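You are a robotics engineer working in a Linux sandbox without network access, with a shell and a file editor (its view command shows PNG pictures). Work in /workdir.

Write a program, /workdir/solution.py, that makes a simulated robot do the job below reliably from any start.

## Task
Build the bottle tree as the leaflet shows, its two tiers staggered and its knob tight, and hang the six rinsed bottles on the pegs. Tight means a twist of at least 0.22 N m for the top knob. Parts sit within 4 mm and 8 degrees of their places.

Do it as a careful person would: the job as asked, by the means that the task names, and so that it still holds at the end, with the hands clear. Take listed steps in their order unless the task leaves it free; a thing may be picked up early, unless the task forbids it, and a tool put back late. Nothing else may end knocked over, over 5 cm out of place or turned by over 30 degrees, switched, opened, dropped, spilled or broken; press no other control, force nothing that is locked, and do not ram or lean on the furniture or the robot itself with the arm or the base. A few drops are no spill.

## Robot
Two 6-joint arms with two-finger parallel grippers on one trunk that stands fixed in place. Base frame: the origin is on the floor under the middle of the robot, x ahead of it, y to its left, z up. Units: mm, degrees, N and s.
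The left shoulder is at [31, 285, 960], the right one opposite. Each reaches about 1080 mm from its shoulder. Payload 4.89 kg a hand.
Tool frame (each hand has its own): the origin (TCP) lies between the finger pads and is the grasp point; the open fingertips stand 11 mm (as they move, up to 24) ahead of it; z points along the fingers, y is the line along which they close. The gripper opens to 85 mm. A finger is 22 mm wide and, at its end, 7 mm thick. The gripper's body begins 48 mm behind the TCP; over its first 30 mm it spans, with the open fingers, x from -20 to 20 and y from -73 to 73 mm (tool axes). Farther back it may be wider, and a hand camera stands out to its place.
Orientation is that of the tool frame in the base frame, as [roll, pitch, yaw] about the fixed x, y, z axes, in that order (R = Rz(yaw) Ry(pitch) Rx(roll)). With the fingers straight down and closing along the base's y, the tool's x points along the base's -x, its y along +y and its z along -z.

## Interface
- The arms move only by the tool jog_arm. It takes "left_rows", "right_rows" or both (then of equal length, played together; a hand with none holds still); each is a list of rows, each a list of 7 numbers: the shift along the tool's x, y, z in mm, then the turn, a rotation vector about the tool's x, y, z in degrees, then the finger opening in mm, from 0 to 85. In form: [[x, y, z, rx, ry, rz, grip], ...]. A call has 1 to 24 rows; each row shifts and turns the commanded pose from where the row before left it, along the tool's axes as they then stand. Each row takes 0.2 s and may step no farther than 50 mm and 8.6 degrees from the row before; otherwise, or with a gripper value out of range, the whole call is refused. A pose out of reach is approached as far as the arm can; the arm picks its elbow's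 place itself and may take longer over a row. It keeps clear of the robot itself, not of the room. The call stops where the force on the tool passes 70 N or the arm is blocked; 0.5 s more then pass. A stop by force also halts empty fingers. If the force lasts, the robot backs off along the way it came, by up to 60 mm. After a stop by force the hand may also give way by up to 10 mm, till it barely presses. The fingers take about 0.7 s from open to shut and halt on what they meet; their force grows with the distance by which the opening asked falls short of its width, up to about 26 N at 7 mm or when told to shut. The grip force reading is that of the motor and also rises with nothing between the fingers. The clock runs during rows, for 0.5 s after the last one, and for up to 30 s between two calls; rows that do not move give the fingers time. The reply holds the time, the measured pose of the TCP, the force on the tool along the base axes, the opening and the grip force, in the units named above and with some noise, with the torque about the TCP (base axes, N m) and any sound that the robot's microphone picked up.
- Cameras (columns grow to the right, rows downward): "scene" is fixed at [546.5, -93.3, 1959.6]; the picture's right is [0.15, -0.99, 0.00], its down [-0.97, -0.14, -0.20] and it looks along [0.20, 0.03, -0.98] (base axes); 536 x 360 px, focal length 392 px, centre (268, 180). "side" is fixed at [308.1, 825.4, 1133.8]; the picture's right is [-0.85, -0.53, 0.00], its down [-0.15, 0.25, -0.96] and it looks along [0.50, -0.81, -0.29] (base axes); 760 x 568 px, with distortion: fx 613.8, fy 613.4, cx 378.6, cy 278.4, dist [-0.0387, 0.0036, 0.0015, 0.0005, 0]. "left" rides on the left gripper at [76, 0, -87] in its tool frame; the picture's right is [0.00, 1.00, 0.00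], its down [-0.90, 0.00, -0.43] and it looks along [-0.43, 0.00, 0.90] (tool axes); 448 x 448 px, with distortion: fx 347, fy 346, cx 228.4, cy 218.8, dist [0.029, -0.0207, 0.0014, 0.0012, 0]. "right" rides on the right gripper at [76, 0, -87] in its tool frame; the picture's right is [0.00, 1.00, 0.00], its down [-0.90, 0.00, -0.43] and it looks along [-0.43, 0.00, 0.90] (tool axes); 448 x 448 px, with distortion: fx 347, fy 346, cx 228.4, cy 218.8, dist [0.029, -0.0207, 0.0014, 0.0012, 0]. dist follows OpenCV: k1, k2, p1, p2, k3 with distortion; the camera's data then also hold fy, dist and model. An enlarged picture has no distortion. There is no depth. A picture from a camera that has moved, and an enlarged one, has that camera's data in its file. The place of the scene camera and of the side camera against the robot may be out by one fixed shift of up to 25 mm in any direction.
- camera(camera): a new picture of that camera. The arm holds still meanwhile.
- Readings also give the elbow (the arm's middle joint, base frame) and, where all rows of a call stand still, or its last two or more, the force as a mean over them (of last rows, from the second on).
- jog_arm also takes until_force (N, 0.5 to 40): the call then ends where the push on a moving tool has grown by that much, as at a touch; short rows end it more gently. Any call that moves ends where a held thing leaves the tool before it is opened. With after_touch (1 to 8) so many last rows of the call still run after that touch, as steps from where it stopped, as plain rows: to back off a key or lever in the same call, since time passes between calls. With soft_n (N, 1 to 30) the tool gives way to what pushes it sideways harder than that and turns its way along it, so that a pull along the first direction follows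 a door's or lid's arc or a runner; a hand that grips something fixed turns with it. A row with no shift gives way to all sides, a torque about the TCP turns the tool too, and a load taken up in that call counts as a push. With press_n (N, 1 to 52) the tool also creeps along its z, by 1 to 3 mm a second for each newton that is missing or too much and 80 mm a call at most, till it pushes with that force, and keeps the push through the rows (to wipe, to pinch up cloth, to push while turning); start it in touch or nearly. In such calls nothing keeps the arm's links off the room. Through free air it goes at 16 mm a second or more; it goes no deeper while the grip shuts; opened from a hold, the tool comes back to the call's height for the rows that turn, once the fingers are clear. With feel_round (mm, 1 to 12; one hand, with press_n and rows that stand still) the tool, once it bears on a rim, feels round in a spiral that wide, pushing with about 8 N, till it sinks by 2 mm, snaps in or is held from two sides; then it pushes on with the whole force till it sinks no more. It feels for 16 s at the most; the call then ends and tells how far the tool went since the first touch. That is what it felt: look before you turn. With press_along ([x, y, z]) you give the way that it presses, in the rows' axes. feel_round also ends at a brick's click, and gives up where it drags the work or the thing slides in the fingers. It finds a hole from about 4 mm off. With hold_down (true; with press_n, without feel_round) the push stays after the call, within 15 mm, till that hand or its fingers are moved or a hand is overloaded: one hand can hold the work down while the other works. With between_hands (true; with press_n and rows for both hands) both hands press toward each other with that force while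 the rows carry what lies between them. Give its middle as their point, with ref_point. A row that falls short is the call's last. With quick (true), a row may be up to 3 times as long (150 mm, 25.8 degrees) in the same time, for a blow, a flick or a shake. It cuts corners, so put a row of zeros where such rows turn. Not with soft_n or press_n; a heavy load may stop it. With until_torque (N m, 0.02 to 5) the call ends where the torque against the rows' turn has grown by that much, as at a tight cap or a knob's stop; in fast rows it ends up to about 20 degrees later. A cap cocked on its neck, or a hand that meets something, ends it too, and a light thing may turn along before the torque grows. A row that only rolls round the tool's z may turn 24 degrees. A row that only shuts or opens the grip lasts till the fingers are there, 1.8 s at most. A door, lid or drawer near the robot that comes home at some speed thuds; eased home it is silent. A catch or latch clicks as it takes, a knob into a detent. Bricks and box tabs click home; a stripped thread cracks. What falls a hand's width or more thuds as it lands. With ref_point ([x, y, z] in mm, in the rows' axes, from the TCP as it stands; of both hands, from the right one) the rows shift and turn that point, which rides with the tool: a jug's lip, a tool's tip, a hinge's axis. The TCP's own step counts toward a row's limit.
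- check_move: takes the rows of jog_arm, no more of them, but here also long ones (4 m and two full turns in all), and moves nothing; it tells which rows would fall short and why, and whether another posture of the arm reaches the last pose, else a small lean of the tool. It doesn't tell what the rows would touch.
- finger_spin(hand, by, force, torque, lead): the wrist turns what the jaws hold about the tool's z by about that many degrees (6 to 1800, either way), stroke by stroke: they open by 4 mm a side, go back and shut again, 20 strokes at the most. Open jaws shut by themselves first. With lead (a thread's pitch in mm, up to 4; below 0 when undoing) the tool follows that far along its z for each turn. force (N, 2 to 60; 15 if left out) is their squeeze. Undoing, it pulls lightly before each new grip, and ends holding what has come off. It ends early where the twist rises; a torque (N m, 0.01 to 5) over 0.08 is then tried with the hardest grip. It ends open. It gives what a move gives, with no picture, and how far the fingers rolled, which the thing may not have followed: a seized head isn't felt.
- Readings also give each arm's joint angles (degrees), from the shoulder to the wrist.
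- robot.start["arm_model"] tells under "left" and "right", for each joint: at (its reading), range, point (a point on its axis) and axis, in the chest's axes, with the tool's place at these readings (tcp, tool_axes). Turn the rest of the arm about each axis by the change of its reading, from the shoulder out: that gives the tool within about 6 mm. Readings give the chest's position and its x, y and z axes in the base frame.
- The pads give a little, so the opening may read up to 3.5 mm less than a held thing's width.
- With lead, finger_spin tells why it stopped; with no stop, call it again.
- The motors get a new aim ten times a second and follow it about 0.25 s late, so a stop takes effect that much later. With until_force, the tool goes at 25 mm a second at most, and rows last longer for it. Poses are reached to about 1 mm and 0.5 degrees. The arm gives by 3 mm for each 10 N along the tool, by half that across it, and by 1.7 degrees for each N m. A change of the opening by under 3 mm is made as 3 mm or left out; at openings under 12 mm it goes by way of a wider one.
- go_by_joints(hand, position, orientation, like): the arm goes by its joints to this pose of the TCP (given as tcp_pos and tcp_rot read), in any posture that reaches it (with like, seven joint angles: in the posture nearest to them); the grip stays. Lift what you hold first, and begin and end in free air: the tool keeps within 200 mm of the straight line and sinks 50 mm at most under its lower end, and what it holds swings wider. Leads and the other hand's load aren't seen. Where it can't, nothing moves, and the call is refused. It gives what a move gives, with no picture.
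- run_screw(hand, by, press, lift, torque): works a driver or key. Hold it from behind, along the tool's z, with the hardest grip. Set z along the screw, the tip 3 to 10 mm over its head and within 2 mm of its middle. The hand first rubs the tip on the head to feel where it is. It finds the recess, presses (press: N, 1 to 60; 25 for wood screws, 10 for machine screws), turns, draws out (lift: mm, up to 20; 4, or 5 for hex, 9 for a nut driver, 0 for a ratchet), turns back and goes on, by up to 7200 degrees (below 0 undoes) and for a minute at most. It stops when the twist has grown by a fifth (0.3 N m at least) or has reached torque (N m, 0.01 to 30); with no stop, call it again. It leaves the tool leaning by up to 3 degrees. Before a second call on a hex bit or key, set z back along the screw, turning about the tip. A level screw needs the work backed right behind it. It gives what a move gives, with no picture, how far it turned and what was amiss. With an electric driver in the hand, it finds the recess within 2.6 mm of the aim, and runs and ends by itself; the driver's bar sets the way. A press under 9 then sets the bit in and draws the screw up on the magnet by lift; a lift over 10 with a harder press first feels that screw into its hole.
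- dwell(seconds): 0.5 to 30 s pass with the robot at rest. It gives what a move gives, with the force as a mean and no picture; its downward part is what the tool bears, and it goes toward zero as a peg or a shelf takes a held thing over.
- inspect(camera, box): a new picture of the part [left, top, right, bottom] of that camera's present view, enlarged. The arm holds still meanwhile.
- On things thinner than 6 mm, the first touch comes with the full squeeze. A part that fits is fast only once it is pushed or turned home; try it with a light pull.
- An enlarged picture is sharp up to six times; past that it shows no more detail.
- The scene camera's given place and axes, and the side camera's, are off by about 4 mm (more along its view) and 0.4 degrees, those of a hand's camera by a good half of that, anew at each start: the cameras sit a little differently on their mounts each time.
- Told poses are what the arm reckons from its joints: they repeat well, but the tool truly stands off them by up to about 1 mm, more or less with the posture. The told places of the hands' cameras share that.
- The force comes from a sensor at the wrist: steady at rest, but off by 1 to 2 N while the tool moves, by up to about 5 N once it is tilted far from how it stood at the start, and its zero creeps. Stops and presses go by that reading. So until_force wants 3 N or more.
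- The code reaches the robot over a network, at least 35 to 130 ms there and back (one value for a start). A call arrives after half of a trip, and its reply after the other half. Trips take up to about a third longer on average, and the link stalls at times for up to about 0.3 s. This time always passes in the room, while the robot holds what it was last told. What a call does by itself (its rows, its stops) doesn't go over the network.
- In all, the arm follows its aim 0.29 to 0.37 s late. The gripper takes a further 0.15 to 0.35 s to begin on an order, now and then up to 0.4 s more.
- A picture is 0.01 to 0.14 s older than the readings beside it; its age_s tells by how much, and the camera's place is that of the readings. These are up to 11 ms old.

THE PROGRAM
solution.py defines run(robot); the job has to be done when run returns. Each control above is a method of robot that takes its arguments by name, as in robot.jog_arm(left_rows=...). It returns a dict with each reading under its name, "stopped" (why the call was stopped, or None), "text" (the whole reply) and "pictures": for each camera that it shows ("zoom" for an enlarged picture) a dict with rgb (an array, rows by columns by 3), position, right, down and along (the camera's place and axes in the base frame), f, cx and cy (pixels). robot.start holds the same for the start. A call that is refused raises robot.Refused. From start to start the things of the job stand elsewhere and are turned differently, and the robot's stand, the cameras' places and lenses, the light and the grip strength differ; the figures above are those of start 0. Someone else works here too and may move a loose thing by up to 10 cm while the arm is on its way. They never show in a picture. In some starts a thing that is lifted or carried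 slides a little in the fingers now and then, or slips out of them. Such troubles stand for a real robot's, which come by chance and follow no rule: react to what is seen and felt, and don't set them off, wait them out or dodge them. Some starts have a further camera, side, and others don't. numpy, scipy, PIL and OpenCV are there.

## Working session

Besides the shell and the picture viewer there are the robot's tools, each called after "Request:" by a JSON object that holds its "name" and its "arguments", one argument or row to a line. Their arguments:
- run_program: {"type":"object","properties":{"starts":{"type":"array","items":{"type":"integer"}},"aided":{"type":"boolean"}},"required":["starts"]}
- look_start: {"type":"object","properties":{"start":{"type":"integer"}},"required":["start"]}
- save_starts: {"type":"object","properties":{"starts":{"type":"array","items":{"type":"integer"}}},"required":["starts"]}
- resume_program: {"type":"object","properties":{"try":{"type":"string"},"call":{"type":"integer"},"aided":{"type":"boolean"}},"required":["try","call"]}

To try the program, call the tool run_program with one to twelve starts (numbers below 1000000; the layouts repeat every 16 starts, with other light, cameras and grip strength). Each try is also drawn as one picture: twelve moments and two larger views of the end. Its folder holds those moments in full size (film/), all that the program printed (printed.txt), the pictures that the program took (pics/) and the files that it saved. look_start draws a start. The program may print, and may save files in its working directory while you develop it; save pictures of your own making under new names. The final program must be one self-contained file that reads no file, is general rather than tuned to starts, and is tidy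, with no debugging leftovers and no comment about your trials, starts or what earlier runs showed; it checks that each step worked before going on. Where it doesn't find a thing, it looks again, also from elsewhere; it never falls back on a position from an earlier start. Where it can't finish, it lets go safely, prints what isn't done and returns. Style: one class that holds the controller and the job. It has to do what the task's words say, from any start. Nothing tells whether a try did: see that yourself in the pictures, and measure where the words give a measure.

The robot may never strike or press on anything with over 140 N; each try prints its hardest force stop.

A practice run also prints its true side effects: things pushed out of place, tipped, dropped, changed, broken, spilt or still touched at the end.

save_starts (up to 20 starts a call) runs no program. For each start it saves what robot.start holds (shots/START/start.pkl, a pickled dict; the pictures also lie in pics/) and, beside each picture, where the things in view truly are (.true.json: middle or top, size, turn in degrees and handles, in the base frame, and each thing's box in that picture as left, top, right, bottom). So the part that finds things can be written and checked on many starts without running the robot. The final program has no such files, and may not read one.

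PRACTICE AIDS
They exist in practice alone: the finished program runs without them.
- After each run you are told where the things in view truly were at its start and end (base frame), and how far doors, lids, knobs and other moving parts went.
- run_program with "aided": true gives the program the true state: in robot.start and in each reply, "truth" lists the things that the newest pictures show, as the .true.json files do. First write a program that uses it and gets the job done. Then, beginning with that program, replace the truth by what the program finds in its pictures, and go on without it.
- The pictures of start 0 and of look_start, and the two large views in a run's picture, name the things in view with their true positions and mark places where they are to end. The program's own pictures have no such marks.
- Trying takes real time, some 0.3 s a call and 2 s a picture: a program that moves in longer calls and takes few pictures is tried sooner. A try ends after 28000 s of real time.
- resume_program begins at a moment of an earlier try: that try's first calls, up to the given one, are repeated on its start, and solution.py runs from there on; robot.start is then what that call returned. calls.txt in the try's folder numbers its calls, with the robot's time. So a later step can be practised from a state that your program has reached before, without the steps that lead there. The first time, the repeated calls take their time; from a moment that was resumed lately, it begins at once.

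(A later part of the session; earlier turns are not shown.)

Request:
{"name": "run_program", "arguments": {
  "starts": [16,22,29],
  "aided": true
}}

```text
start 16: the program ran to its end; ended at 470 s after 306 calls; force stops 0; side effects: none; picture: runs/011_start16/film.png
truly, at the start (base frame, mm): bottle tree base middle [888.0, -59.0, 834.0], turned -86.0 degrees; spacer sleeve middle [680.0, 116.0, 760.0], turned -6.0 degrees; peg tier middle [1047.0, 223.0, 789.0], turned -99.0 degrees; small wine bottle middle [787.0, 395.0, 773.0], turned -89.0 degrees; small wine bottle middle [789.0, 307.0, 773.0], turned -89.0 degrees; small wine bottle middle [790.0, 219.0, 773.0], turned -89.0 degrees; spacer sleeve middle [662.0, -176.0, 760.0], turned 74.0 degrees; peg tier middle [973.0, -341.0, 789.0], turned -97.0 degrees; small wine bottle middle [749.0, -261.0, 773.0], turned -93.0 degrees; small wine bottle middle [745.0, -348.0, 773.0], turned -93.0 degrees; small wine bottle middle [740.0, -436.0, 773.0], turned -93.0 degrees; top knob middle [687.0, -54.0, 756.0], turned -125.0 degrees; bottle cradle middle [707.0, -349.0, 746.0], turned -93.0 degrees; bottle cradle middle [751.0, 304.0, 746.0], turned -89.0 degrees
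truly, at the end (base frame, mm): bottle tree base middle [889.0, -59.0, 834.0], turned -86.0 degrees; spacer sleeve middle [889.0, -59.0, 782.0], turned -18.0 degrees; peg tier middle [891.0, -83.0, 927.0], turned -86.0 degrees; small wine bottle middle [787.0, 395.0, 773.0], turned -89.0 degrees; small wine bottle middle [789.0, 307.0, 773.0], turned -89.0 degrees; small wine bottle middle [790.0, 219.0, 773.0], turned -89.0 degrees; spacer sleeve middle [890.0, -60.0, 858.0], turned 123.0 degrees; peg tier middle [911.0, -70.0, 851.0], turned -26.0 degrees; small wine bottle middle [749.0, -261.0, 773.0], turned -93.0 degrees; small wine bottle middle [745.0, -348.0, 773.0], turned -93.0 degrees; small wine bottle middle [740.0, -436.0, 773.0], turned -93.0 degrees; top knob middle [889.0, -59.0, 930.0], turned -152.0 degrees; bottle cradle middle [707.0, -349.0, 746.0], turned -93.0 degrees
The sleeve is on.
The tier is on.
The sleeve is on.
The tier is on.
The knob is on.
The knob is tight.
bottle: the bottle is no longer where it was
bottle: the bottle is no longer where it was
bottle: the bottle is no longer where it was
bottle: the bottle is no longer where it was
bottle: the bottle is no longer where it was
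Stopped: a bottle could not be put in its place.
Not done: 0 parts are not on the post, the knob is tight, 6 bottles do not hang.
real 1142 cpu 13

start 22: the program ran to its end; ended at 488 s after 325 calls; force stops 0; side effects: none; picture: runs/011_start22/film.png
truly, at the start (base frame, mm): bottle tree base middle [886.0, -44.0, 834.0], turned -172.0 degrees; spacer sleeve middle [683.0, 62.0, 760.0], turned -85.0 degrees; peg tier middle [1071.0, 231.0, 789.0], turned 37.0 degrees; small wine bottle middle [759.0, 345.0, 773.0], turned -87.0 degrees; small wine bottle middle [763.0, 257.0, 773.0], turned -87.0 degrees; small wine bottle middle [767.0, 169.0, 773.0], turned -87.0 degrees; spacer sleeve middle [659.0, -126.0, 760.0], turned -167.0 degrees; peg tier middle [942.0, -377.0, 789.0], turned -88.0 degrees; small wine bottle middle [737.0, -249.0, 773.0], turned -89.0 degrees; small wine bottle middle [738.0, -337.0, 773.0], turned -89.0 degrees; small wine bottle middle [739.0, -425.0, 773.0], turned -89.0 degrees; top knob middle [653.0, -39.0, 756.0], turned -119.0 degrees; bottle cradle middle [700.0, -340.0, 746.0], turned -89.0 degrees; bottle cradle middle [725.0, 253.0, 746.0], turned -87.0 degrees
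truly, at the end (base frame, mm): bottle tree base middle [885.0, -45.0, 834.0], turned -172.0 degrees; spacer sleeve middle [885.0, -45.0, 782.0], turned -93.0 degrees; peg tier middle [909.0, -42.0, 927.0], turned 7.0 degrees; small wine bottle middle [759.0, 345.0, 773.0], turned -87.0 degrees; small wine bottle middle [763.0, 257.0, 773.0], turned -87.0 degrees; small wine bottle middle [767.0, 169.0, 773.0], turned -87.0 degrees; spacer sleeve middle [886.0, -45.0, 858.0], turned -176.0 degrees; peg tier middle [900.0, -64.0, 851.0], turned -53.0 degrees; small wine bottle middle [737.0, -249.0, 773.0], turned -89.0 degrees; small wine bottle middle [738.0, -337.0, 773.0], turned -89.0 degrees; small wine bottle middle [739.0, -425.0, 773.0], turned -89.0 degrees; top knob middle [885.0, -45.0, 930.0], turned -143.0 degrees; bottle cradle middle [700.0, -340.0, 746.0], turned -89.0 degrees
The sleeve is on.
The tier is on.
The sleeve is on.
The tier is on.
The knob is on.
Stopped: the knob is not down on the upper tier.
Not done: 0 parts are not on the post, the knob is not tight, 6 bottles do not hang.
real 1179 cpu 11

start 29: the program ran to its end; ended at 430 s after 279 calls; force stops 0; side effects: none; picture: runs/011_start29/film.png
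truly, at the start (base frame, mm): bottle tree base middle [820.0, 45.0, 834.0], turned -85.0 degrees; spacer sleeve middle [641.0, 48.0, 760.0], turned -176.0 degrees; peg tier middle [975.0, 381.0, 789.0], turned -3.0 degrees; small wine bottle middle [739.0, 467.0, 773.0], turned -84.0 degrees; small wine bottle middle [748.0, 380.0, 773.0], turned -84.0 degrees; small wine bottle middle [756.0, 292.0, 773.0], turned -84.0 degrees; spacer sleeve middle [642.0, -71.0, 760.0], turned 0.0 degrees; peg tier middle [935.0, -244.0, 789.0], turned -90.0 degrees; small wine bottle middle [732.0, -200.0, 773.0], turned -92.0 degrees; small wine bottle middle [729.0, -288.0, 773.0], turned -92.0 degrees; small wine bottle middle [726.0, -376.0, 773.0], turned -92.0 degrees; top knob middle [1016.0, 91.0, 756.0], turned 64.0 degrees; bottle cradle middle [691.0, -289.0, 746.0], turned -92.0 degrees; bottle cradle middle [710.0, 374.0, 746.0], turned -84.0 degrees
truly, at the end (base frame, mm): bottle tree base middle [820.0, 45.0, 834.0], turned -85.0 degrees; spacer sleeve middle [820.0, 45.0, 858.0], turned 173.0 degrees; peg tier middle [822.0, 21.0, 851.0], turned -85.0 degrees; small wine bottle middle [739.0, 467.0, 773.0], turned -84.0 degrees; small wine bottle middle [748.0, 380.0, 773.0], turned -84.0 degrees; small wine bottle middle [756.0, 292.0, 773.0], turned -84.0 degrees; spacer sleeve middle [819.0, 44.0, 782.0], turned 4.0 degrees; peg tier middle [841.0, 35.0, 927.0], turned -25.0 degrees; small wine bottle middle [732.0, -200.0, 773.0], turned -92.0 degrees; small wine bottle middle [729.0, -288.0, 773.0], turned -92.0 degrees; small wine bottle middle [726.0, -376.0, 773.0], turned -92.0 degrees; top knob middle [820.0, 45.0, 930.0], turned 98.0 degrees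; bottle cradle middle [691.0, -289.0, 746.0], turned -92.0 degrees; bottle cradle middle [710.0, 374.0, 746.0], turned -84.0 degrees
The sleeve is on.
The tier is on.
The sleeve is on.
The tier is on.
The knob is on.
The knob is tight.
bottle: the bottle is no longer where it was
bottle: the bottle is no longer where it was
bottle: the bottle is no longer where it was
bottle: the bottle is no longer where it was
bottle: the bottle is no longer where it was
Stopped: a bottle could not be put in its place.
Not done: 0 parts are not on the post, the knob is tight, 6 bottles do not hang.
real 1050 cpu 14
```

```bash
cd /workdir; grep "fit" runs/011_start22/moves.txt | grep -v "find_loose\|confirm" | cut -c1-160 | tail -23;  grep "fit" runs/011_start16/moves.txt | grep -v "find_loose\|confirm" | cut -c1-160 | tail -7; grep -n "slide\|grip<put" runs/011_start22/moves.txt | cut -c1-190
```

```text
  fit34 measure_hold base seen 460 sup 0.87 at (888.2 -44.6 741.2) moved (0.1 -0.5 0.1 0.0 -0.0 0.0) err (2.2 -0.6 1.2) yaw 0.4
  fit35 seen_on tier seen 502 sup 0.97 at (887.3 -44.0 801.5) moved (0.2 1.0 -1.7 0.1 0.0 -0.1) err (0.4 0.9 -0.5) yaw 0.3
  fit46 pick sleeve seen 127 sup 0.99 at (661.7 -126.1 740.3) moved (2.8 0.6 -0.6 -0.1 0.3 1.0) err (2.7 -0.1 0.3)
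  fit47 measure_hold sleeve seen 131 sup 0.90 at (888.7 -43.8 941.0) moved (-0.2 0.1 0.6 -0.3 -0.8 -0.2) err (2.7 -0.8 1.0)
  fit47 measure_hold base seen 676 sup 0.83 at (889.5 -44.4 740.9) moved (1.3 0.0 -0.4 0.1 0.1 -0.4) err (3.5 -0.4 0.9) yaw -0.0
  fit48 seen_on sleeve seen 212 sup 0.91 at (887.6 -44.4 838.2) moved (1.2 1.5 -0.6 0.1 -0.0 -0.3) err (0.6 -0.4 0.2)
  fit57 pick tier seen 108 sup 0.91 at (1053.6 216.8 739.4) moved (1.2 0.3 -1.6 0.0 0.1 -0.1) err (1.0 -0.4 -0.6) yaw 0.2
  fit58 measure_hold tier seen 377 sup 0.92 at (890.3 -45.4 942.3) moved (-0.2 0.1 0.3 0.1 0.4 -0.7) err (1.1 -1.2 0.3) yaw -0.4
  fit58 measure_hold base seen 833 sup 0.85 at (887.4 -45.4 740.8) moved (-2.2 -0.7 -0.1 0.0 0.1 0.1) err (1.4 -1.4 0.8) yaw 0.1
  fit59 seen_on tier seen 478 sup 0.94 at (887.5 -43.9 877.3) moved (1.3 -0.8 -1.5 -0.1 0.2 -0.3) err (0.3 0.3 -0.7) yaw -0.2
  fit67 pick knob seen 111 sup 0.82 at (654.3 -39.5 739.5) moved (1.3 0.3 -1.5 0.1 0.1 1.2) err (1.3 -0.5 -0.0)
  fit68 measure_hold knob seen 129 sup 0.76 at (886.7 -44.8 941.3) moved (-0.5 -0.0 0.5 0.1 0.4 -0.3) err (0.7 0.2 0.8)
  fit68 measure_hold base seen 1057 sup 0.78 at (887.0 -45.0 741.4) moved (-0.3 0.5 0.6 0.1 0.1 0.1) err (1.0 -1.0 1.4) yaw 0.2
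  fit69 measure_hold knob seen 130 sup 0.75 at (887.3 -45.3 943.3) moved (-0.1 -0.6 0.6 -0.2 0.1 -0.5) err (0.3 -0.3 0.8)
  fit69 measure_hold base seen 1023 sup 0.80 at (886.6 -45.3 741.7) moved (-0.4 -0.2 0.4 0.1 0.0 0.0) err (0.6 -1.3 1.7) yaw 0.2
  fit70 measure_hold knob seen 129 sup 0.76 at (888.1 -45.6 942.2) moved (-0.1 0.4 -0.1 0.1 -0.2 -0.5) err (1.1 -0.6 0.7)
  fit70 measure_hold base seen 1039 sup 0.78 at (886.7 -45.1 741.8) moved (0.1 0.1 0.1 0.0 0.0 0.0) err (0.7 -1.1 1.8) yaw 0.2
  fit71 measure_hold knob seen 132 sup 0.74 at (887.8 -45.7 942.4) moved (0.0 -0.1 -0.0 0.1 0.4 -0.6) err (0.8 -0.7 0.9)
  fit71 measure_hold base seen 1023 sup 0.80 at (886.4 -45.1 741.7) moved (-0.3 0.1 -0.1 0.0 0.0 0.0) err (0.4 -1.1 1.7) yaw 0.2
  fit72 measure_hold knob seen 131 sup 0.76 at (887.8 -46.5 942.2) moved (-0.0 -0.1 0.4 -0.2 0.1 -0.6) err (0.8 -0.5 0.7)
  fit72 measure_hold base seen 1028 sup 0.79 at (886.5 -45.2 741.8) moved (0.1 -0.1 0.1 -0.0 -0.0 -0.0) err (0.5 -1.2 1.8) yaw 0.2
  fit73 seen_on knob seen 208 sup 0.53 at (886.0 -44.7 921.8) moved (1.4 -1.2 -3.0 1.5 -3.1 -0.1) err (0.0 -0.7 -0.7)
  fit74 seen_on knob seen 204 sup 0.49 at (886.6 -44.7 911.9) moved (-0.7 1.1 -3.9 -0.4 -1.5 -0.3) err (1.6 0.3 -1.6)
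  fit76 seen_on knob seen 203 sup 0.57 at (888.2 -60.4 921.7) moved (1.7 -1.4 -1.6 0.0 -3.6 0.3) err (0.2 -1.4 -0.8)
  fit77 seen_on knob seen 196 sup 0.54 at (890.2 -60.2 911.6) moved (0.1 0.4 -2.7 -0.8 -0.4 -0.1) err (1.2 -1.2 -1.9)
  fit84 pick bottle seen 159 sup 0.40 at (749.9 -351.1 769.8) moved (6.5 -3.4 -2.5 0.0 0.3 1.3) err (4.9 -3.1 -3.2)
  fit91 pick bottle seen 163 sup 0.49 at (749.8 -349.9 769.1) moved (6.4 -2.0 -3.2 0.0 -0.2 0.4) err (4.8 -1.9 -3.9)
  fit98 pick bottle seen 160 sup 0.39 at (749.7 -351.3 769.7) moved (6.6 -3.6 -2.5 0.0 0.3 1.3) err (4.7 -3.3 -3.3)
  fit105 pick bottle seen 163 sup 0.51 at (749.8 -349.9 769.2) moved (6.5 -2.0 -3.2 0.0 -0.3 0.5) err (4.8 -1.9 -3.8)
  fit112 pick bottle seen 161 sup 0.35 at (749.5 -351.0 769.9) moved (6.4 -3.4 -2.3 0.0 0.4 1.3) err (4.5 -3.0 -3.1)
48:59 81.0 r line<slide<put 15 (889.1 -43.0 922.1) F (1.4 -0.7 -0.1) M [0.04, 0.07, 0.12] g 39.6  
49:60 86.9 r line<slide<put 14 (888.9 -43.1 792.3) F (5.9 0.2 1.1) M [0.04, -0.01, 0.14] g 39.6  
50:61 88.4 r line<slide<put 4 (889.1 -43.0 788.5) F (1.8 -0.6 1.0) M [0.08, 0.04, 0.14] g 39.6 stopped in row 4 (right hand): the force on the tool changed by as muc stopped in row 4 (right 
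51:62 89.6 r line<slide<put 2 (889.0 -43.0 788.4) F (3.2 1.1 3.6) M [0.12, -0.04, 0.15] g 39.6  
52:63 91.3 r grip<put<mount 1 (889.0 -43.1 788.3) F (1.1 -0.9 0.2) M [0.05, 0.07, 0.13] g 54.0  
79:84 118.1 r line<slide<put 15 (812.8 -55.0 967.0) F (0.7 -0.8 -0.8) M [0.05, 0.11, 0.08] g 13.2  
80:85 122.5 r line<slide<put 10 (813.0 -54.8 876.1) F (0.8 -0.6 -1.1) M [0.04, 0.1, 0.07] g 13.2  
81:86 124.0 r line<slide<put 4 (813.3 -54.5 872.5) F (0.7 -0.8 1.2) M [0.09, 0.02, 0.1] g 13.2  
82:87 125.3 r grip<put<mount 1 (813.2 -55.0 871.1) F (1.1 -0.9 -0.1) M [0.09, 0.05, 0.08] g 26.9  
114:114 157.1 r line<slide<put 15 (890.1 -43.7 922.0) F (1.0 -1.0 -0.2) M [0.08, 0.05, 0.12] g 39.6  
115:115 160.1 r line<slide<put 6 (890.1 -43.2 866.1) F (0.8 -0.6 -0.2) M [0.03, 0.02, 0.06] g 39.6  
116:116 161.4 r line<slide<put 3 (890.1 -44.2 864.2) F (0.5 -0.6 3.8) M [0.11, -0.02, 0.17] g 39.6  
117:117 162.7 r grip<put<mount 1 (889.9 -44.0 862.2) F (0.7 -0.9 0.2) M [0.06, 0.03, 0.09] g 54.0  
143:139 192.6 l line<slide<put 15 (839.0 16.3 966.0) F (0.6 -0.5 -0.7) M [0.15, 0.11, 0.01] g 13.2  
144:140 194.0 l line<slide<put 2 (839.6 16.7 951.2) F (-1.8 1.7 0.2) M [0.21, 0.08, 0.06] g 13.2  
145:141 195.5 l line<slide<put 4 (839.0 16.4 947.1) F (-2.5 3.5 1.4) M [0.11, 0.03, 0.06] g 13.2  
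146:142 197.2 l grip<put<mount 1 (839.1 16.5 947.3) F (0.3 -0.4 0.1) M [0.08, 0.03, 0.02] g 26.9  
169:162 222.8 l line<slide<put 5 (887.5 -45.5 952.2) F (-0.9 0.6 0.2) M [0.03, -0.09, 0.03] g 39.6  
170:163 223.7 l line<slide<put 1 (888.4 -46.1 953.1) F (-2.1 1.3 0.7) M [0.08, -0.13, 0.09] g 39.6  
171:164 225.3 l line<slide<put 4 (888.6 -46.0 953.1) F (-2.6 1.8 0.8) M [0.08, -0.06, 0.04] g 39.6 stopped in row 4 (left hand): the force on the tool changed by as much stopped in row 4 (le
172:165 227.1 l line<slide<put 4 (888.6 -45.8 952.7) F (-1.4 0.9 -0.2) M [0.03, -0.13, 0.04] g 39.6 stopped in row 4 (left hand): the force on the tool changed by as much stopped in row 4 (l
173:166 228.7 l line<slide<put 4 (888.8 -46.0 953.0) F (-2.1 1.7 0.1) M [0.04, -0.13, 0.04] g 39.6 stopped in row 4 (left hand): the force on the tool changed by as much stopped in row 4 (le
180:174 235.8 l line<slide<put 5 (888.4 -45.3 952.3) F (-1.8 1.1 0.9) M [0.05, -0.09, 0.03] g 39.6  
181:175 236.7 l line<slide<put 1 (888.3 -45.7 952.8) F (-1.9 2.2 1.1) M [0.15, -0.11, 0.09] g 39.6  
182:176 238.2 l line<slide<put 4 (888.0 -45.7 952.7) F (-1.7 0.4 0.0) M [0.05, -0.12, 0.06] g 39.6 stopped in row 4 (left hand): the force on the tool changed by as much stopped in row 4 (le
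183:177 239.8 l line<slide<put 4 (888.1 -45.7 952.7) F (-1.3 0.6 -0.3) M [0.04, -0.13, 0.06] g 39.6 stopped in row 4 (left hand): the force on the tool changed by as much stopped in row 4 (l
184:178 241.4 l line<slide<put 4 (888.2 -45.8 952.8) F (-1.2 0.4 -0.5) M [0.02, -0.12, 0.02] g 39.6 stopped in row 4 (left hand): the force on the tool changed by as much stopped in row 4 (l
192:187 248.5 l line<slide<put 5 (888.0 -45.9 952.9) F (-0.8 0.0 -0.7) M [0.0, -0.11, 0.02] g 39.6  
193:188 249.4 l line<slide<put 1 (888.6 -45.9 952.7) F (-1.3 1.0 0.7) M [0.02, -0.09, 0.04] g 39.6  
194:189 251.1 l line<slide<put 4 (888.2 -45.8 952.4) F (-1.6 1.0 0.0) M [0.03, -0.1, 0.03] g 39.6 stopped in row 4 (left hand): the force on the tool changed by as much stopped in row 4 (lef
195:190 252.7 l line<slide<put 4 (888.1 -45.9 952.4) F (-1.5 0.7 0.4) M [0.1, -0.11, 0.09] g 39.6 stopped in row 4 (left hand): the force on the tool changed by as much stopped in row 4 (lef
196:191 254.3 l line<slide<put 4 (888.2 -45.9 952.6) F (-1.7 0.4 -0.4) M [0.05, -0.17, 0.07] g 39.6 stopped in row 4 (left hand): the force on the tool changed by as much stopped in row 4 (l
201:197 258.6 l line<slide<put 5 (888.1 -45.8 952.6) F (-1.4 2.0 1.1) M [0.04, -0.1, -0.01] g 39.6  
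202:198 259.5 l line<slide<put 1 (888.0 -45.9 952.6) F (-0.8 2.6 2.3) M [0.08, -0.09, 0.02] g 39.6  
203:199 261.2 l line<slide<put 4 (888.1 -45.7 952.4) F (-2.4 2.6 1.5) M [0.11, -0.05, 0.05] g 39.6 stopped in row 4 (left hand): the force on the tool changed by as much stopped in row 4 (le
204:200 262.9 l line<slide<put 4 (888.0 -45.7 952.6) F (-2.9 2.6 1.0) M [0.06, -0.09, 0.05] g 39.6 stopped in row 4 (left hand): the force on the tool changed by as much stopped in row 4 (le
205:201 264.7 l line<slide<put 4 (888.1 -45.6 952.5) F (-3.0 2.2 1.4) M [0.11, -0.08, 0.08] g 39.6 stopped in row 4 (left hand): the force on the tool changed by as much stopped in row 4 (le
211:208 270.0 l line<slide<put 5 (888.9 -46.1 952.8) F (-1.3 0.9 0.8) M [0.07, -0.05, 0.06] g 39.6  
212:209 270.9 l line<slide<put 1 (888.1 -45.5 952.3) F (-1.4 1.6 1.6) M [0.0, -0.14, 0.01] g 39.6  
213:210 272.6 l line<slide<put 4 (887.8 -44.4 948.1) F (-2.6 2.1 -5.1) M [0.01, -0.16, 0.05] g 39.6 stopped in row 4 (left hand): the force on the tool changed by as much stopped in row 4 (l
214:211 273.9 l line<slide<put 2 (888.2 -45.3 951.7) F (-1.0 0.4 -0.8) M [0.03, -0.14, 0.04] g 39.6 stopped in row 2 (left hand): the force on the tool changed by as much stopped in row 2 (l
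215:212 275.2 l line<slide<put 3 (888.1 -45.3 948.7) F (-2.1 3.5 1.3) M [0.02, -0.14, -0.02] g 39.6  
216:213 276.9 l grip<put<mount 1 (888.0 -45.2 948.7) F (-0.9 0.1 -0.3) M [-0.01, -0.12, 0.01] g 54.5  
```

```bash
cd /workdir/dev; cat main.py | sed -n 1,420p
```

```text
"""Builds the bottle tree, tightens its knob and hangs the six bottles on its pegs.

Things are found in the scene camera's picture and measured by fitting their outlines to
enlarged pictures. Poses are 4 x 4 matrices in the base frame; units are mm, degrees and N.
A part's own z runs along its bore, so every part goes home along -z of its seat.
"""
from itertools import product
from types import SimpleNamespace as Record

import cv2
import numpy as np
from numpy.linalg import inv, norm
from scipy.ndimage import gaussian_filter, gaussian_filter1d, map_coordinates, maximum_filter
from scipy.spatial.transform import Rotation

X, Y, Z = np.eye(3)
SIDE = {"left": 1, "right": -1}
OTHER = {"left": "right", "right": "left"}
UPPER_ARM, FOREARM, WRIST_ACROSS, WRIST_ALONG, TOOL_LENGTH = 425.0, 392.0, 134.0, 100.0, 242.2
JOINT_RANGE = np.array([[-165, -90, 0, -62, 14, -171], [165, 108, 160, 268, 166, 171]])
WORK_AREA = np.array([[560, -680], [1300, 680]])
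WORK_MIDDLE = np.array([880.0, 0.0, 740.0])

STACK = (("sleeve", 22), ("tier", 62), ("sleeve", 98), ("tier", 138), ("knob", 174))
POST_TOP, STUD_TOP, KNOB_START, PEG_LENGTH, PITCH = 173.3, 188, 183, 78, 1.5
ENTRY_GAP, BACK_OFF, LIFT = 12, 60, 70
TIGHT, TWIST_AIM = 0.35, 0.5
ATTEMPTS = 5


# ---------------------------------------------------------------- geometry

def unit(vector):
    return vector / (norm(vector, axis=-1, keepdims=True) + 1e-12)


def pose(shift=(0, 0, 0), turn=(0, 0, 0)):
    """Poses from shifts and rotation vectors."""
    shift, turn = np.broadcast_arrays(shift, turn)
    result = np.zeros(shift.shape[:-1] + (4, 4))
    rotation = Rotation.from_rotvec(np.radians(turn).reshape(-1, 3)).as_matrix()
    result[..., :3, :3] = rotation.reshape(shift.shape[:-1] + (3, 3))
    result[..., :3, 3] = shift
    result[..., 3, 3] = 1
    return result


def spin(angles):
    return pose(turn=np.multiply.outer(angles, Z))


def rise(heights):
    return pose(np.multiply.outer(heights, Z))


def offset(start, end):
    """Shift and rotation vector that lead from one pose to another, in the first one's axes."""
    step = inv(start) @ end
    return step[..., :3, 3], Rotation.from_matrix(step[..., :3, :3]).as_rotvec(degrees=True)


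def angle(first, second):
    return np.degrees(np.arccos(np.clip(first @ second, -1, 1)))


def transform(at, points):
    return points @ np.swapaxes(at[..., :3, :3], -1, -2) + at[..., None, :3, 3]


def move_balls(at, balls):
    """Balls are rows of x, y, z and radius."""
    return np.c_[transform(at, balls[:, :3]), balls[:, 3]]


def rod(length, radius, at=np.eye(4), ring=0):
    """A cylinder along z of a pose; with ring, a tube of that radius and half that wall."""
    return [*at[:3, 3], *at[:3, 2], length, radius, ring]


def move_rods(at, rods):
    return np.c_[transform(at, rods[:, :3]), rods[:, 3:6] @ at[:3, :3].T, rods[:, 6:]]


def rod_distance(points, rods):
    """Signed distance from points to the nearest rod."""
    points, rods = points.astype(np.float32), rods.astype(np.float32)
    start, axis, (length, radius, ring) = rods[:, :3], rods[:, 3:6], rods[:, 6:].T
    along = points @ axis.T - (start * axis).sum(1)
    square = (points ** 2).sum(-1)[..., None] - 2 * points @ start.T + (start ** 2).sum(1)
    radial = abs(np.sqrt(np.maximum(square - along ** 2, 0)) - ring) - radius
    axial = abs(along - length / 2) - length / 2
    outside = np.sqrt(np.maximum(radial, 0) ** 2 + np.maximum(axial, 0) ** 2)
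    return (outside + np.minimum(np.maximum(radial, axial), 0)).min(-1)


# ---------------------------------------------------------------- the arms

def shoulder(hand):
    return np.array([60.0, 420.0 * SIDE[hand], 960.0])


def arm_plane(heading):
    cos, sin = np.cos(heading), np.sin(heading)
    return np.stack([cos, sin, 0 * cos], -1), np.stack([-sin, cos, 0 * cos], -1)


def solve_arm(hand, tool):
    """Joint angles for tool poses, and the reserve (about mm) to the limits of the arm."""
    side, x, z = SIDE[hand], tool[..., :3, 0], tool[..., :3, 2]
    wrist = tool[..., :3, 3] - TOOL_LENGTH * z - shoulder(hand)
    heading = np.arctan2(wrist[..., 1], wrist[..., 0]) + side * np.arcsin(
        np.minimum(WRIST_ACROSS / norm(wrist[..., :2], axis=-1), 1))
    ahead, across = arm_plane(heading)
    link = unit(np.cross(z, across))
    end = wrist - WRIST_ALONG * link
    out, up = (end * ahead).sum(-1), end[..., 2]
    stretch = np.hypot(out, up)
    bend = np.arccos(np.clip(
        (stretch ** 2 - UPPER_ARM ** 2 - FOREARM ** 2) / (2 * UPPER_ARM * FOREARM), -1, 1))
    lift = np.arctan2(out, up) - np.arctan2(FOREARM * np.sin(bend), UPPER_ARM + FOREARM * np.cos(bend))
    nod = lift + bend - np.arctan2((link * ahead).sum(-1), link[..., 2]) + np.pi / 2
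    swing = np.arccos(np.clip(-side * (z * across).sum(-1), -1, 1))
    roll = np.arctan2(side * (np.cross(link, x) * z).sum(-1), -(x * link).sum(-1))
    joints = np.degrees(np.stack([-side * heading, lift, bend, nod, swing, roll], -1))
    joints[..., 3] = (joints[..., 3] + 77) % 360 - 77
    room = 2 * np.minimum(joints - JOINT_RANGE[0] + [0, 0, 90, 0, 0, 0], JOINT_RANGE[1] - joints)
    return joints, np.minimum(room.min(-1), UPPER_ARM + FOREARM - 2 - stretch)


def place_arm(hand, joints):
    """Tool poses for joint angles, and the centres of balls that cover forearm and wrist."""
    side = SIDE[hand]
    turn, lift, bend, nod, swing, roll = np.moveaxis(np.radians(joints), -1, 0)[..., None]
    ahead, across = arm_plane(-side * turn[..., 0])
    upper, fore, link = (np.sin(a) * ahead + np.cos(a) * Z
                         for a in (lift, lift + bend, lift + bend - nod + np.pi / 2))
    elbow = shoulder(hand) + UPPER_ARM * upper
    end = elbow + FOREARM * fore
    corner = end - WRIST_ACROSS * side * across
    z = np.sin(swing) * np.cross(across, link) - side * np.cos(swing) * across
    x = side * np.sin(roll) * np.cross(z, link) - np.cos(roll) * link
    tool = pose(corner + WRIST_ALONG * link + TOOL_LENGTH * z)
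    tool[..., :3, :3] = np.stack([x, np.cross(z, x), z], -1)
    centres = [elbow + FOREARM * fore * part for part in (0.25, 0.4, 0.55, 0.7, 0.85, 1)]
    centres += [(end + corner) / 2, corner - 20 * link, corner + 45 * link]
    return tool, np.stack(centres, -2)


ARM_RADIUS = 55


def hand_balls(opening):
    """Balls that cover a hand, in its tool frame."""
    pad, tip = opening / 2, 22 - 11 * (opening / 85) ** 3
    knuckle, joint = np.array([pad + 26, tip - 52]), np.array([58 + opening / 14, -72 - opening / 4])
    link, root = np.array([pad + 6, tip - 44]), np.array([13, -82])
    half = [(x, pad + 3.5, tip - 4, 4) for x in (-7, 0, 7)]
    half += [(x, pad + 6.5, tip - back, 7) for x in (-4.5, 4.5) for back in (13, 22, 31, 40)]
    half += [(x, pad + 16, tip - 48, 9) for x in (-6, 6)]
    half += [(0, *point, 14) for point in np.linspace(knuckle, joint, 4)]
    half += [(x, *point, 9) for x in (-11, 11) for point in np.linspace(link, root, 5)[1:4]]
    half += [(0, 14, -71, 19), (0, 26, -90, 20), (-45, 8, -96, 14), (-45, 8, -115, 14), (80, 8, -103, 20)]
    middle = [(55, 0, -117, 9), (0, 0, -128, 43), (0, 0, -160, 45), (0, 0, -195, 47), (0, 0, -250, 55)]
    return np.r_[half, np.multiply(half, [1, -1, 1, 1]), middle]


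def leaning(lean, flip=0):
    """A tool pose that points down z of a frame, leaning towards its x, with y level."""
    return pose(turn=(180 - lean) * Y) @ spin(flip)


# ---------------------------------------------------------------- the things

def lathe(*profile, corners=40, at=np.eye(4)):
    """The corners of a convex turned piece with a profile of (radius, height) pairs."""
    rim = spin(np.arange(corners) * 360 / corners)[:, :3, 0]
    return transform(at, np.concatenate([radius * rim + height * Z for radius, height in profile]))


def make_kind(colour, groups, rods, middle, blob, **more):
    """A kind of thing: groups of convex pieces that share an outline, and rods for its bulk."""
    rods = np.array(rods, float)
    balls = []
    for *start, ax, ay, az, length, radius, ring in rods:
        if not ring and radius < 2 * length:
            inset = min(radius, length / 2)
            for along in np.linspace(inset, length - inset, int(np.ceil(length / radius))):
                balls.append([*(start + along * np.array([ax, ay, az])), radius])
    size = norm(np.concatenate(groups[0]) - middle * Z, axis=1).max()
    return Record(colour=colour, groups=groups, rods=rods, balls=np.array(balls),
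                  middle=middle * Z, size=size, blob=blob, **more)


def make_grasps(along, leans, depth, rolls=(0,), at=np.eye(4)):
    """Grasps across a round piece along z of a pose. Each list starts with the best choice."""
    tools, grips, costs = [], [], []
    for height, lean, roll, flip in product(along, leans, rolls, (0, 180)):
        grip = at @ pose(height * Z, roll * Z)
        grips.append(grip)
        tools.append(grip @ leaning(lean, flip) @ rise(depth))
        costs.append(abs(height - along[0]) / 12 + abs(lean - leans[0]) / 15 + flip / 180
                     + abs(roll) / 30)
    return Record(tools=np.array(tools), grips=np.array(grips), costs=np.array(costs))


def make_kinds():
    collar = pose((50, 0, 34), 38 * Y)
    pegs = spin([0, 120, 240]) @ collar
    under = transform(collar, np.array([[9, 0, -4.4], [-9, 0, -4.4]]))
    fin = np.array([[18, 0, 0], [34, 0, 0], [18, 0, 30], *under])
    fin = np.r_[fin + 6 * Y, fin - 6 * Y]
    tier = [lathe((21.8, 0), (21.8, 36))]
    for turn, peg in zip(spin([0, 120, 240]), pegs):
        tier += [lathe((6.5, 0), (6.5, PEG_LENGTH - 5), (3.5, PEG_LENGTH), corners=20, at=peg),
                 lathe((14, -4.4), (14, 0), corners=24, at=peg), transform(turn, fin)]
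    hexagon = dict(corners=6, at=spin(30))
    chamfer = (12.7, POST_TOP - 7), (9.25, POST_TOP)
    post = [lathe((12.7, 22), *chamfer, **hexagon),
            lathe((4.9, POST_TOP), (4.9, STUD_TOP - 1), (4.2, STUD_TOP), corners=20)]
    bottle = [lathe((13.3, 0.5), (13.3, 11.5)), lathe((12.3, 0), (12.3, 42)),
              lathe((12.3, 42), (15.6, 56)),
              lathe((15.6, 56), (23.7, 71), (27, 85), (27, 186), (25, 190))]
    upright = np.eye(4)[None]
    around = spin(np.arange(0, 360, 15))
    return pegs, {
        "base": make_kind(
            "pale", [[lathe((119.8, 2), (125, 28), corners=72)], post, [lathe(*chamfer, **hexagon)]],
            [rod(28, 3, ring=122), rod(8, 122), rod(22, 30), rod(POST_TOP, 12.7), rod(STUD_TOP, 5)],
            middle=25, blob=70, rests=upright),
        "sleeve": make_kind(
            "pale", [[lathe((20, 0), (20, 40))]], [rod(40, 20)], middle=25, blob=13, count=2,
            rests=upright, turns=around, width=40, opening=64,
            grasps=make_grasps((25,), (50, 45, 55, 60), 0)),
        "tier": make_kind(
            "red", [tier],
            [rod(36, 22)] + [rod(PEG_LENGTH, 6.5, peg) for peg in pegs]
            + [rod(30, 14, peg @ rise(-30)) for peg in pegs],
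            middle=30, blob=20, count=2,
            rests=spin(np.arange(0, 120, 5)), turns=spin([0, 120, 240]), width=13, opening=40,
            grasps=make_grasps((45,), (0, 15, -15, 30, -30, 45, -45), 0,
                               range(-90, 91, 15), collar)),
        "knob": make_kind(
            "red", [[lathe((19.8, 0), (19.8, 26), (18.8, 29.5), (16, 31.8), (8, 33))]],
            [rod(33, 20)], middle=25, blob=13, count=1,
            rests=upright, turns=around, width=40, opening=64,
            grasps=make_grasps((26,), (30, 20, 40, 50), 0)),
        "bottle": make_kind(
            "green", [bottle], [rod(60, 14), rod(20, 22, rise(55)), rod(120, 27, rise(70))],
            middle=112, blob=22, count=6,
            rests=rise(32) @ spin(np.arange(0, 360, 6)) @ pose(turn=-90 * Y),
            turns=around, width=54, opening=70,
            grasps=make_grasps((112, 100, 124, 90, 135), (75, 90, 60, 105, 45, 120, 30), -5)),
    }


PEGS, KINDS = make_kinds()


def make_thing(name, at):
    return Record(name=name, kind=KINDS[name], pose=at)


def middle_of(thing):
    return transform(thing.pose, thing.kind.middle[None])[0]


# ---------------------------------------------------------------- pictures

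def colour_level(colour, rgb):
    """How far pixels have a colour: about 0 on the table and 1 on a thing of that colour."""
    r, g, b = np.moveaxis(rgb, -1, 0)
    if colour == "red":
        level = ((r - g) / (r + g + 15) - 0.1) / 0.4
    elif colour == "green":
        level = ((g - r) / (g + r + 15) + (2 * g - r - b) / (2 * g + r + b + 30)) / 0.3
    else:
        level = ((b - g) / (b + g + 15) + 0.25 - np.maximum((r - g) / (r + g + 15) - 0.2, 0)) / 0.2
    return np.clip(level, -0.1, 1.3)


def camera_pose(picture):
    at = pose(picture["position"])
    axes = np.stack([picture["right"], picture["down"], picture["along"]], 1)
    at[:3, :3] = Rotation.from_matrix(axes).as_matrix()
    return at


def project(shot, points):
    """Pixels and depths of points."""
    local = (points - shot.pose[:3, 3]) @ shot.pose[:3, :3]
    return shot.f * local[:, :2] / local[:, 2:] + shot.centre, local[:, 2]


def silhouette(shot, things, corner=(0, 0), size=None):
    """A mask of the pixels that things cover, in the whole picture or a square part of it."""
    mask = np.zeros((size, size) if size else shot.rgb.shape[:2], np.uint8)
    for thing in things:
        for piece in thing.kind.groups[0]:
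            pixels, depth = project(shot, transform(thing.pose, piece))
            if depth.min() > 15:
                hull = cv2.convexHull(np.round((pixels - corner) * 8).astype(np.int32))
                cv2.fillConvexPoly(mask, hull, 1, shift=3)
    return mask


def group_outline(shot, pieces, spacing=5):
    """Points on the common outline of convex pieces, with outward normals in the picture."""
    hulls = []
    for piece in pieces:
        pixels, depth = project(shot, piece)
        if depth.min() > 15:
            order = cv2.convexHull(pixels.astype(np.float32), returnPoints=False)[:, 0]
            sides = np.roll(pixels[order], -1, 0) - pixels[order]
            hulls.append(Record(corners=piece[order], pixels=pixels[order], lengths=norm(sides, axis=1),
                                normals=unit(sides[:, ::-1] * [1, -1])))
    points, normals = [np.zeros((0, 3))], [np.zeros((0, 2))]
    for hull in hulls:
        ends = np.cumsum(hull.lengths)
        along = np.arange(spacing / 2, ends[-1], spacing)
        side = np.searchsorted(ends, along)
        rest = ((ends[side] - along) / hull.lengths[side])[:, None]
        point = hull.corners[side] * rest + np.roll(hull.corners, -1, 0)[side] * (1 - rest)
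        pixel, normal = project(shot, point)[0], hull.normals[side]
        keep = ((pixel > 5) & (pixel < np.subtract(shot.rgb.shape[1::-1], 6))).all(1)
        for other in hulls:
            if other is not hull:
                beyond = (pixel + 2 * normal) @ other.normals.T - (other.pixels * other.normals).sum(1)
                keep &= beyond.max(1) > 1
        points.append(point[keep])
        normals.append(normal[keep])
    return np.concatenate(points), np.concatenate(normals)


def outline(shot, thing, balls):
    """The part of a thing's outline that no ball hides."""
    found = [group_outline(shot, [transform(thing.pose, piece) for piece in group])
             for group in thing.kind.groups]
    points, normals = (np.concatenate(part) for part in zip(*found))
    rays, centres, radii = points - shot.pose[:3, 3], balls[:, :3] - shot.pose[:3, 3], balls[:, 3]
    along = unit(rays) @ centres.T
    nearest = np.minimum(along, norm(rays, axis=1)[:, None])
    gap = (centres ** 2).sum(1) - 2 * along * nearest + nearest ** 2
    seen = ~((gap < (radii + 1) ** 2) & (along > radii)).any(1)
    return points[seen], normals[seen]


def find_edges(shot, colour, pixels, normals, reach):
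    """Distances along the normals to where a thing of that colour ends, and where one was found."""
    steps = np.arange(-reach - 3, reach + 3.1, 0.5)
    line = pixels[:, None] + steps[:, None] * normals[:, None]
    rgb = np.stack([map_coordinates(plane, [line[..., 1], line[..., 0]], order=1, mode="nearest")
                    for plane in np.moveaxis(shot.rgb, -1, 0)], -1)
    change = norm(gaussian_filter1d(rgb, 1.6, axis=1, order=1), axis=2)
    strength = -6 * gaussian_filter1d(colour_level(colour, rgb), 2, axis=1, order=1)
    if colour == "pale":
        strength = np.maximum(strength, 0) + 20 * change / (norm(rgb, axis=2) + 60)
    rows = np.arange(len(pixels))
    rough = (strength * np.exp(-0.5 * (steps / reach) ** 2) * (abs(steps) <= reach)).argmax(1)
    near = abs(np.arange(len(steps)) - rough[:, None]) <= 3
    best = np.clip((change * near).argmax(1), 1, len(steps) - 2)
    before, peak, after = (change[rows, best + shift] for shift in (-1, 0, 1))
    fraction = np.clip(0.5 * (before - after) / (before - 2 * peak + after - 1e-6), -1, 1)
    return steps[best] + 0.5 * fraction, strength[rows, rough] > 0.25


def leverage(frame, points, pull):
    """Change of the residuals with a shift and a turn of the points about a frame."""
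    axes = frame[:3, :3]
    return np.c_[pull @ axes, np.radians(np.cross(points - frame[:3, 3], pull)) @ axes]


def body(things, frame, spread):
    """Things that move as one in a fit, by about that spread in the axes of the frame."""
    return Record(things=things, frame=frame, spread=spread, starts=[thing.pose for thing in things])


def fit_outlines(shots, bodies, everything, reaches, cameras=()):
    """Moves the bodies, and the mounts of the cameras given, till outlines and edges agree.

    Each body is told how many points of its outline were in view and which share lay on an edge.
    """
    blocks = [*bodies, *shots, *cameras]
    slots = {id(block): slice(6 * i, 6 * i + 6) for i, block in enumerate(blocks)}
    stiffness = np.concatenate([block.spread for block in blocks]) ** -2.0
    state = np.zeros(len(stiffness))
    mounts = {id(camera): camera.error for camera in cameras}

    def moved(block):
        return pose(*state[slots[id(block)]].reshape(2, 3))

    def settle():
        for camera in cameras:
            camera.error = mounts[id(camera)] @ moved(camera)
        for shot in shots:
            shot.pose = shot.told @ shot.camera.error @ moved(shot)
        for part in bodies:
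            for thing, start in zip(part.things, part.starts):
                thing.pose = part.frame @ moved(part) @ inv(part.frame) @ start

    for reach in reaches:
        settle()
        slopes, misses = [np.zeros((0, len(state)))], [np.zeros(0)]
        for part in bodies:
            part.seen, matched = 0, 0
            for shot, thing in product(shots, part.things):
                balls = [move_balls(other.pose, other.kind.balls) for other in everything
                         if other is not thing]
                points, normals = outline(shot, thing, np.concatenate([shot.arms, *balls]))
                if not len(points):
                    continue
                pixels, depth = project(shot, points)
                scale = shot.f / np.median(depth)
                window = np.clip(reach * scale, 2.5, 45)
                miss, found = find_edges(shot, thing.kind.colour, pixels, normals, window)
                part.seen += len(points)
                matched += (found & (abs(miss) < max(1.2, 0.6 * scale))).sum()
                slant = ((pixels - shot.centre) * normals).sum(1)
                pull = np.c_[shot.f * normals, -slant] / depth[:, None] @ shot.pose[:3, :3].T
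                slope = np.zeros((len(points), len(state)))
                slope[:, slots[id(part)]] = leverage(part.frame, points, pull)
```

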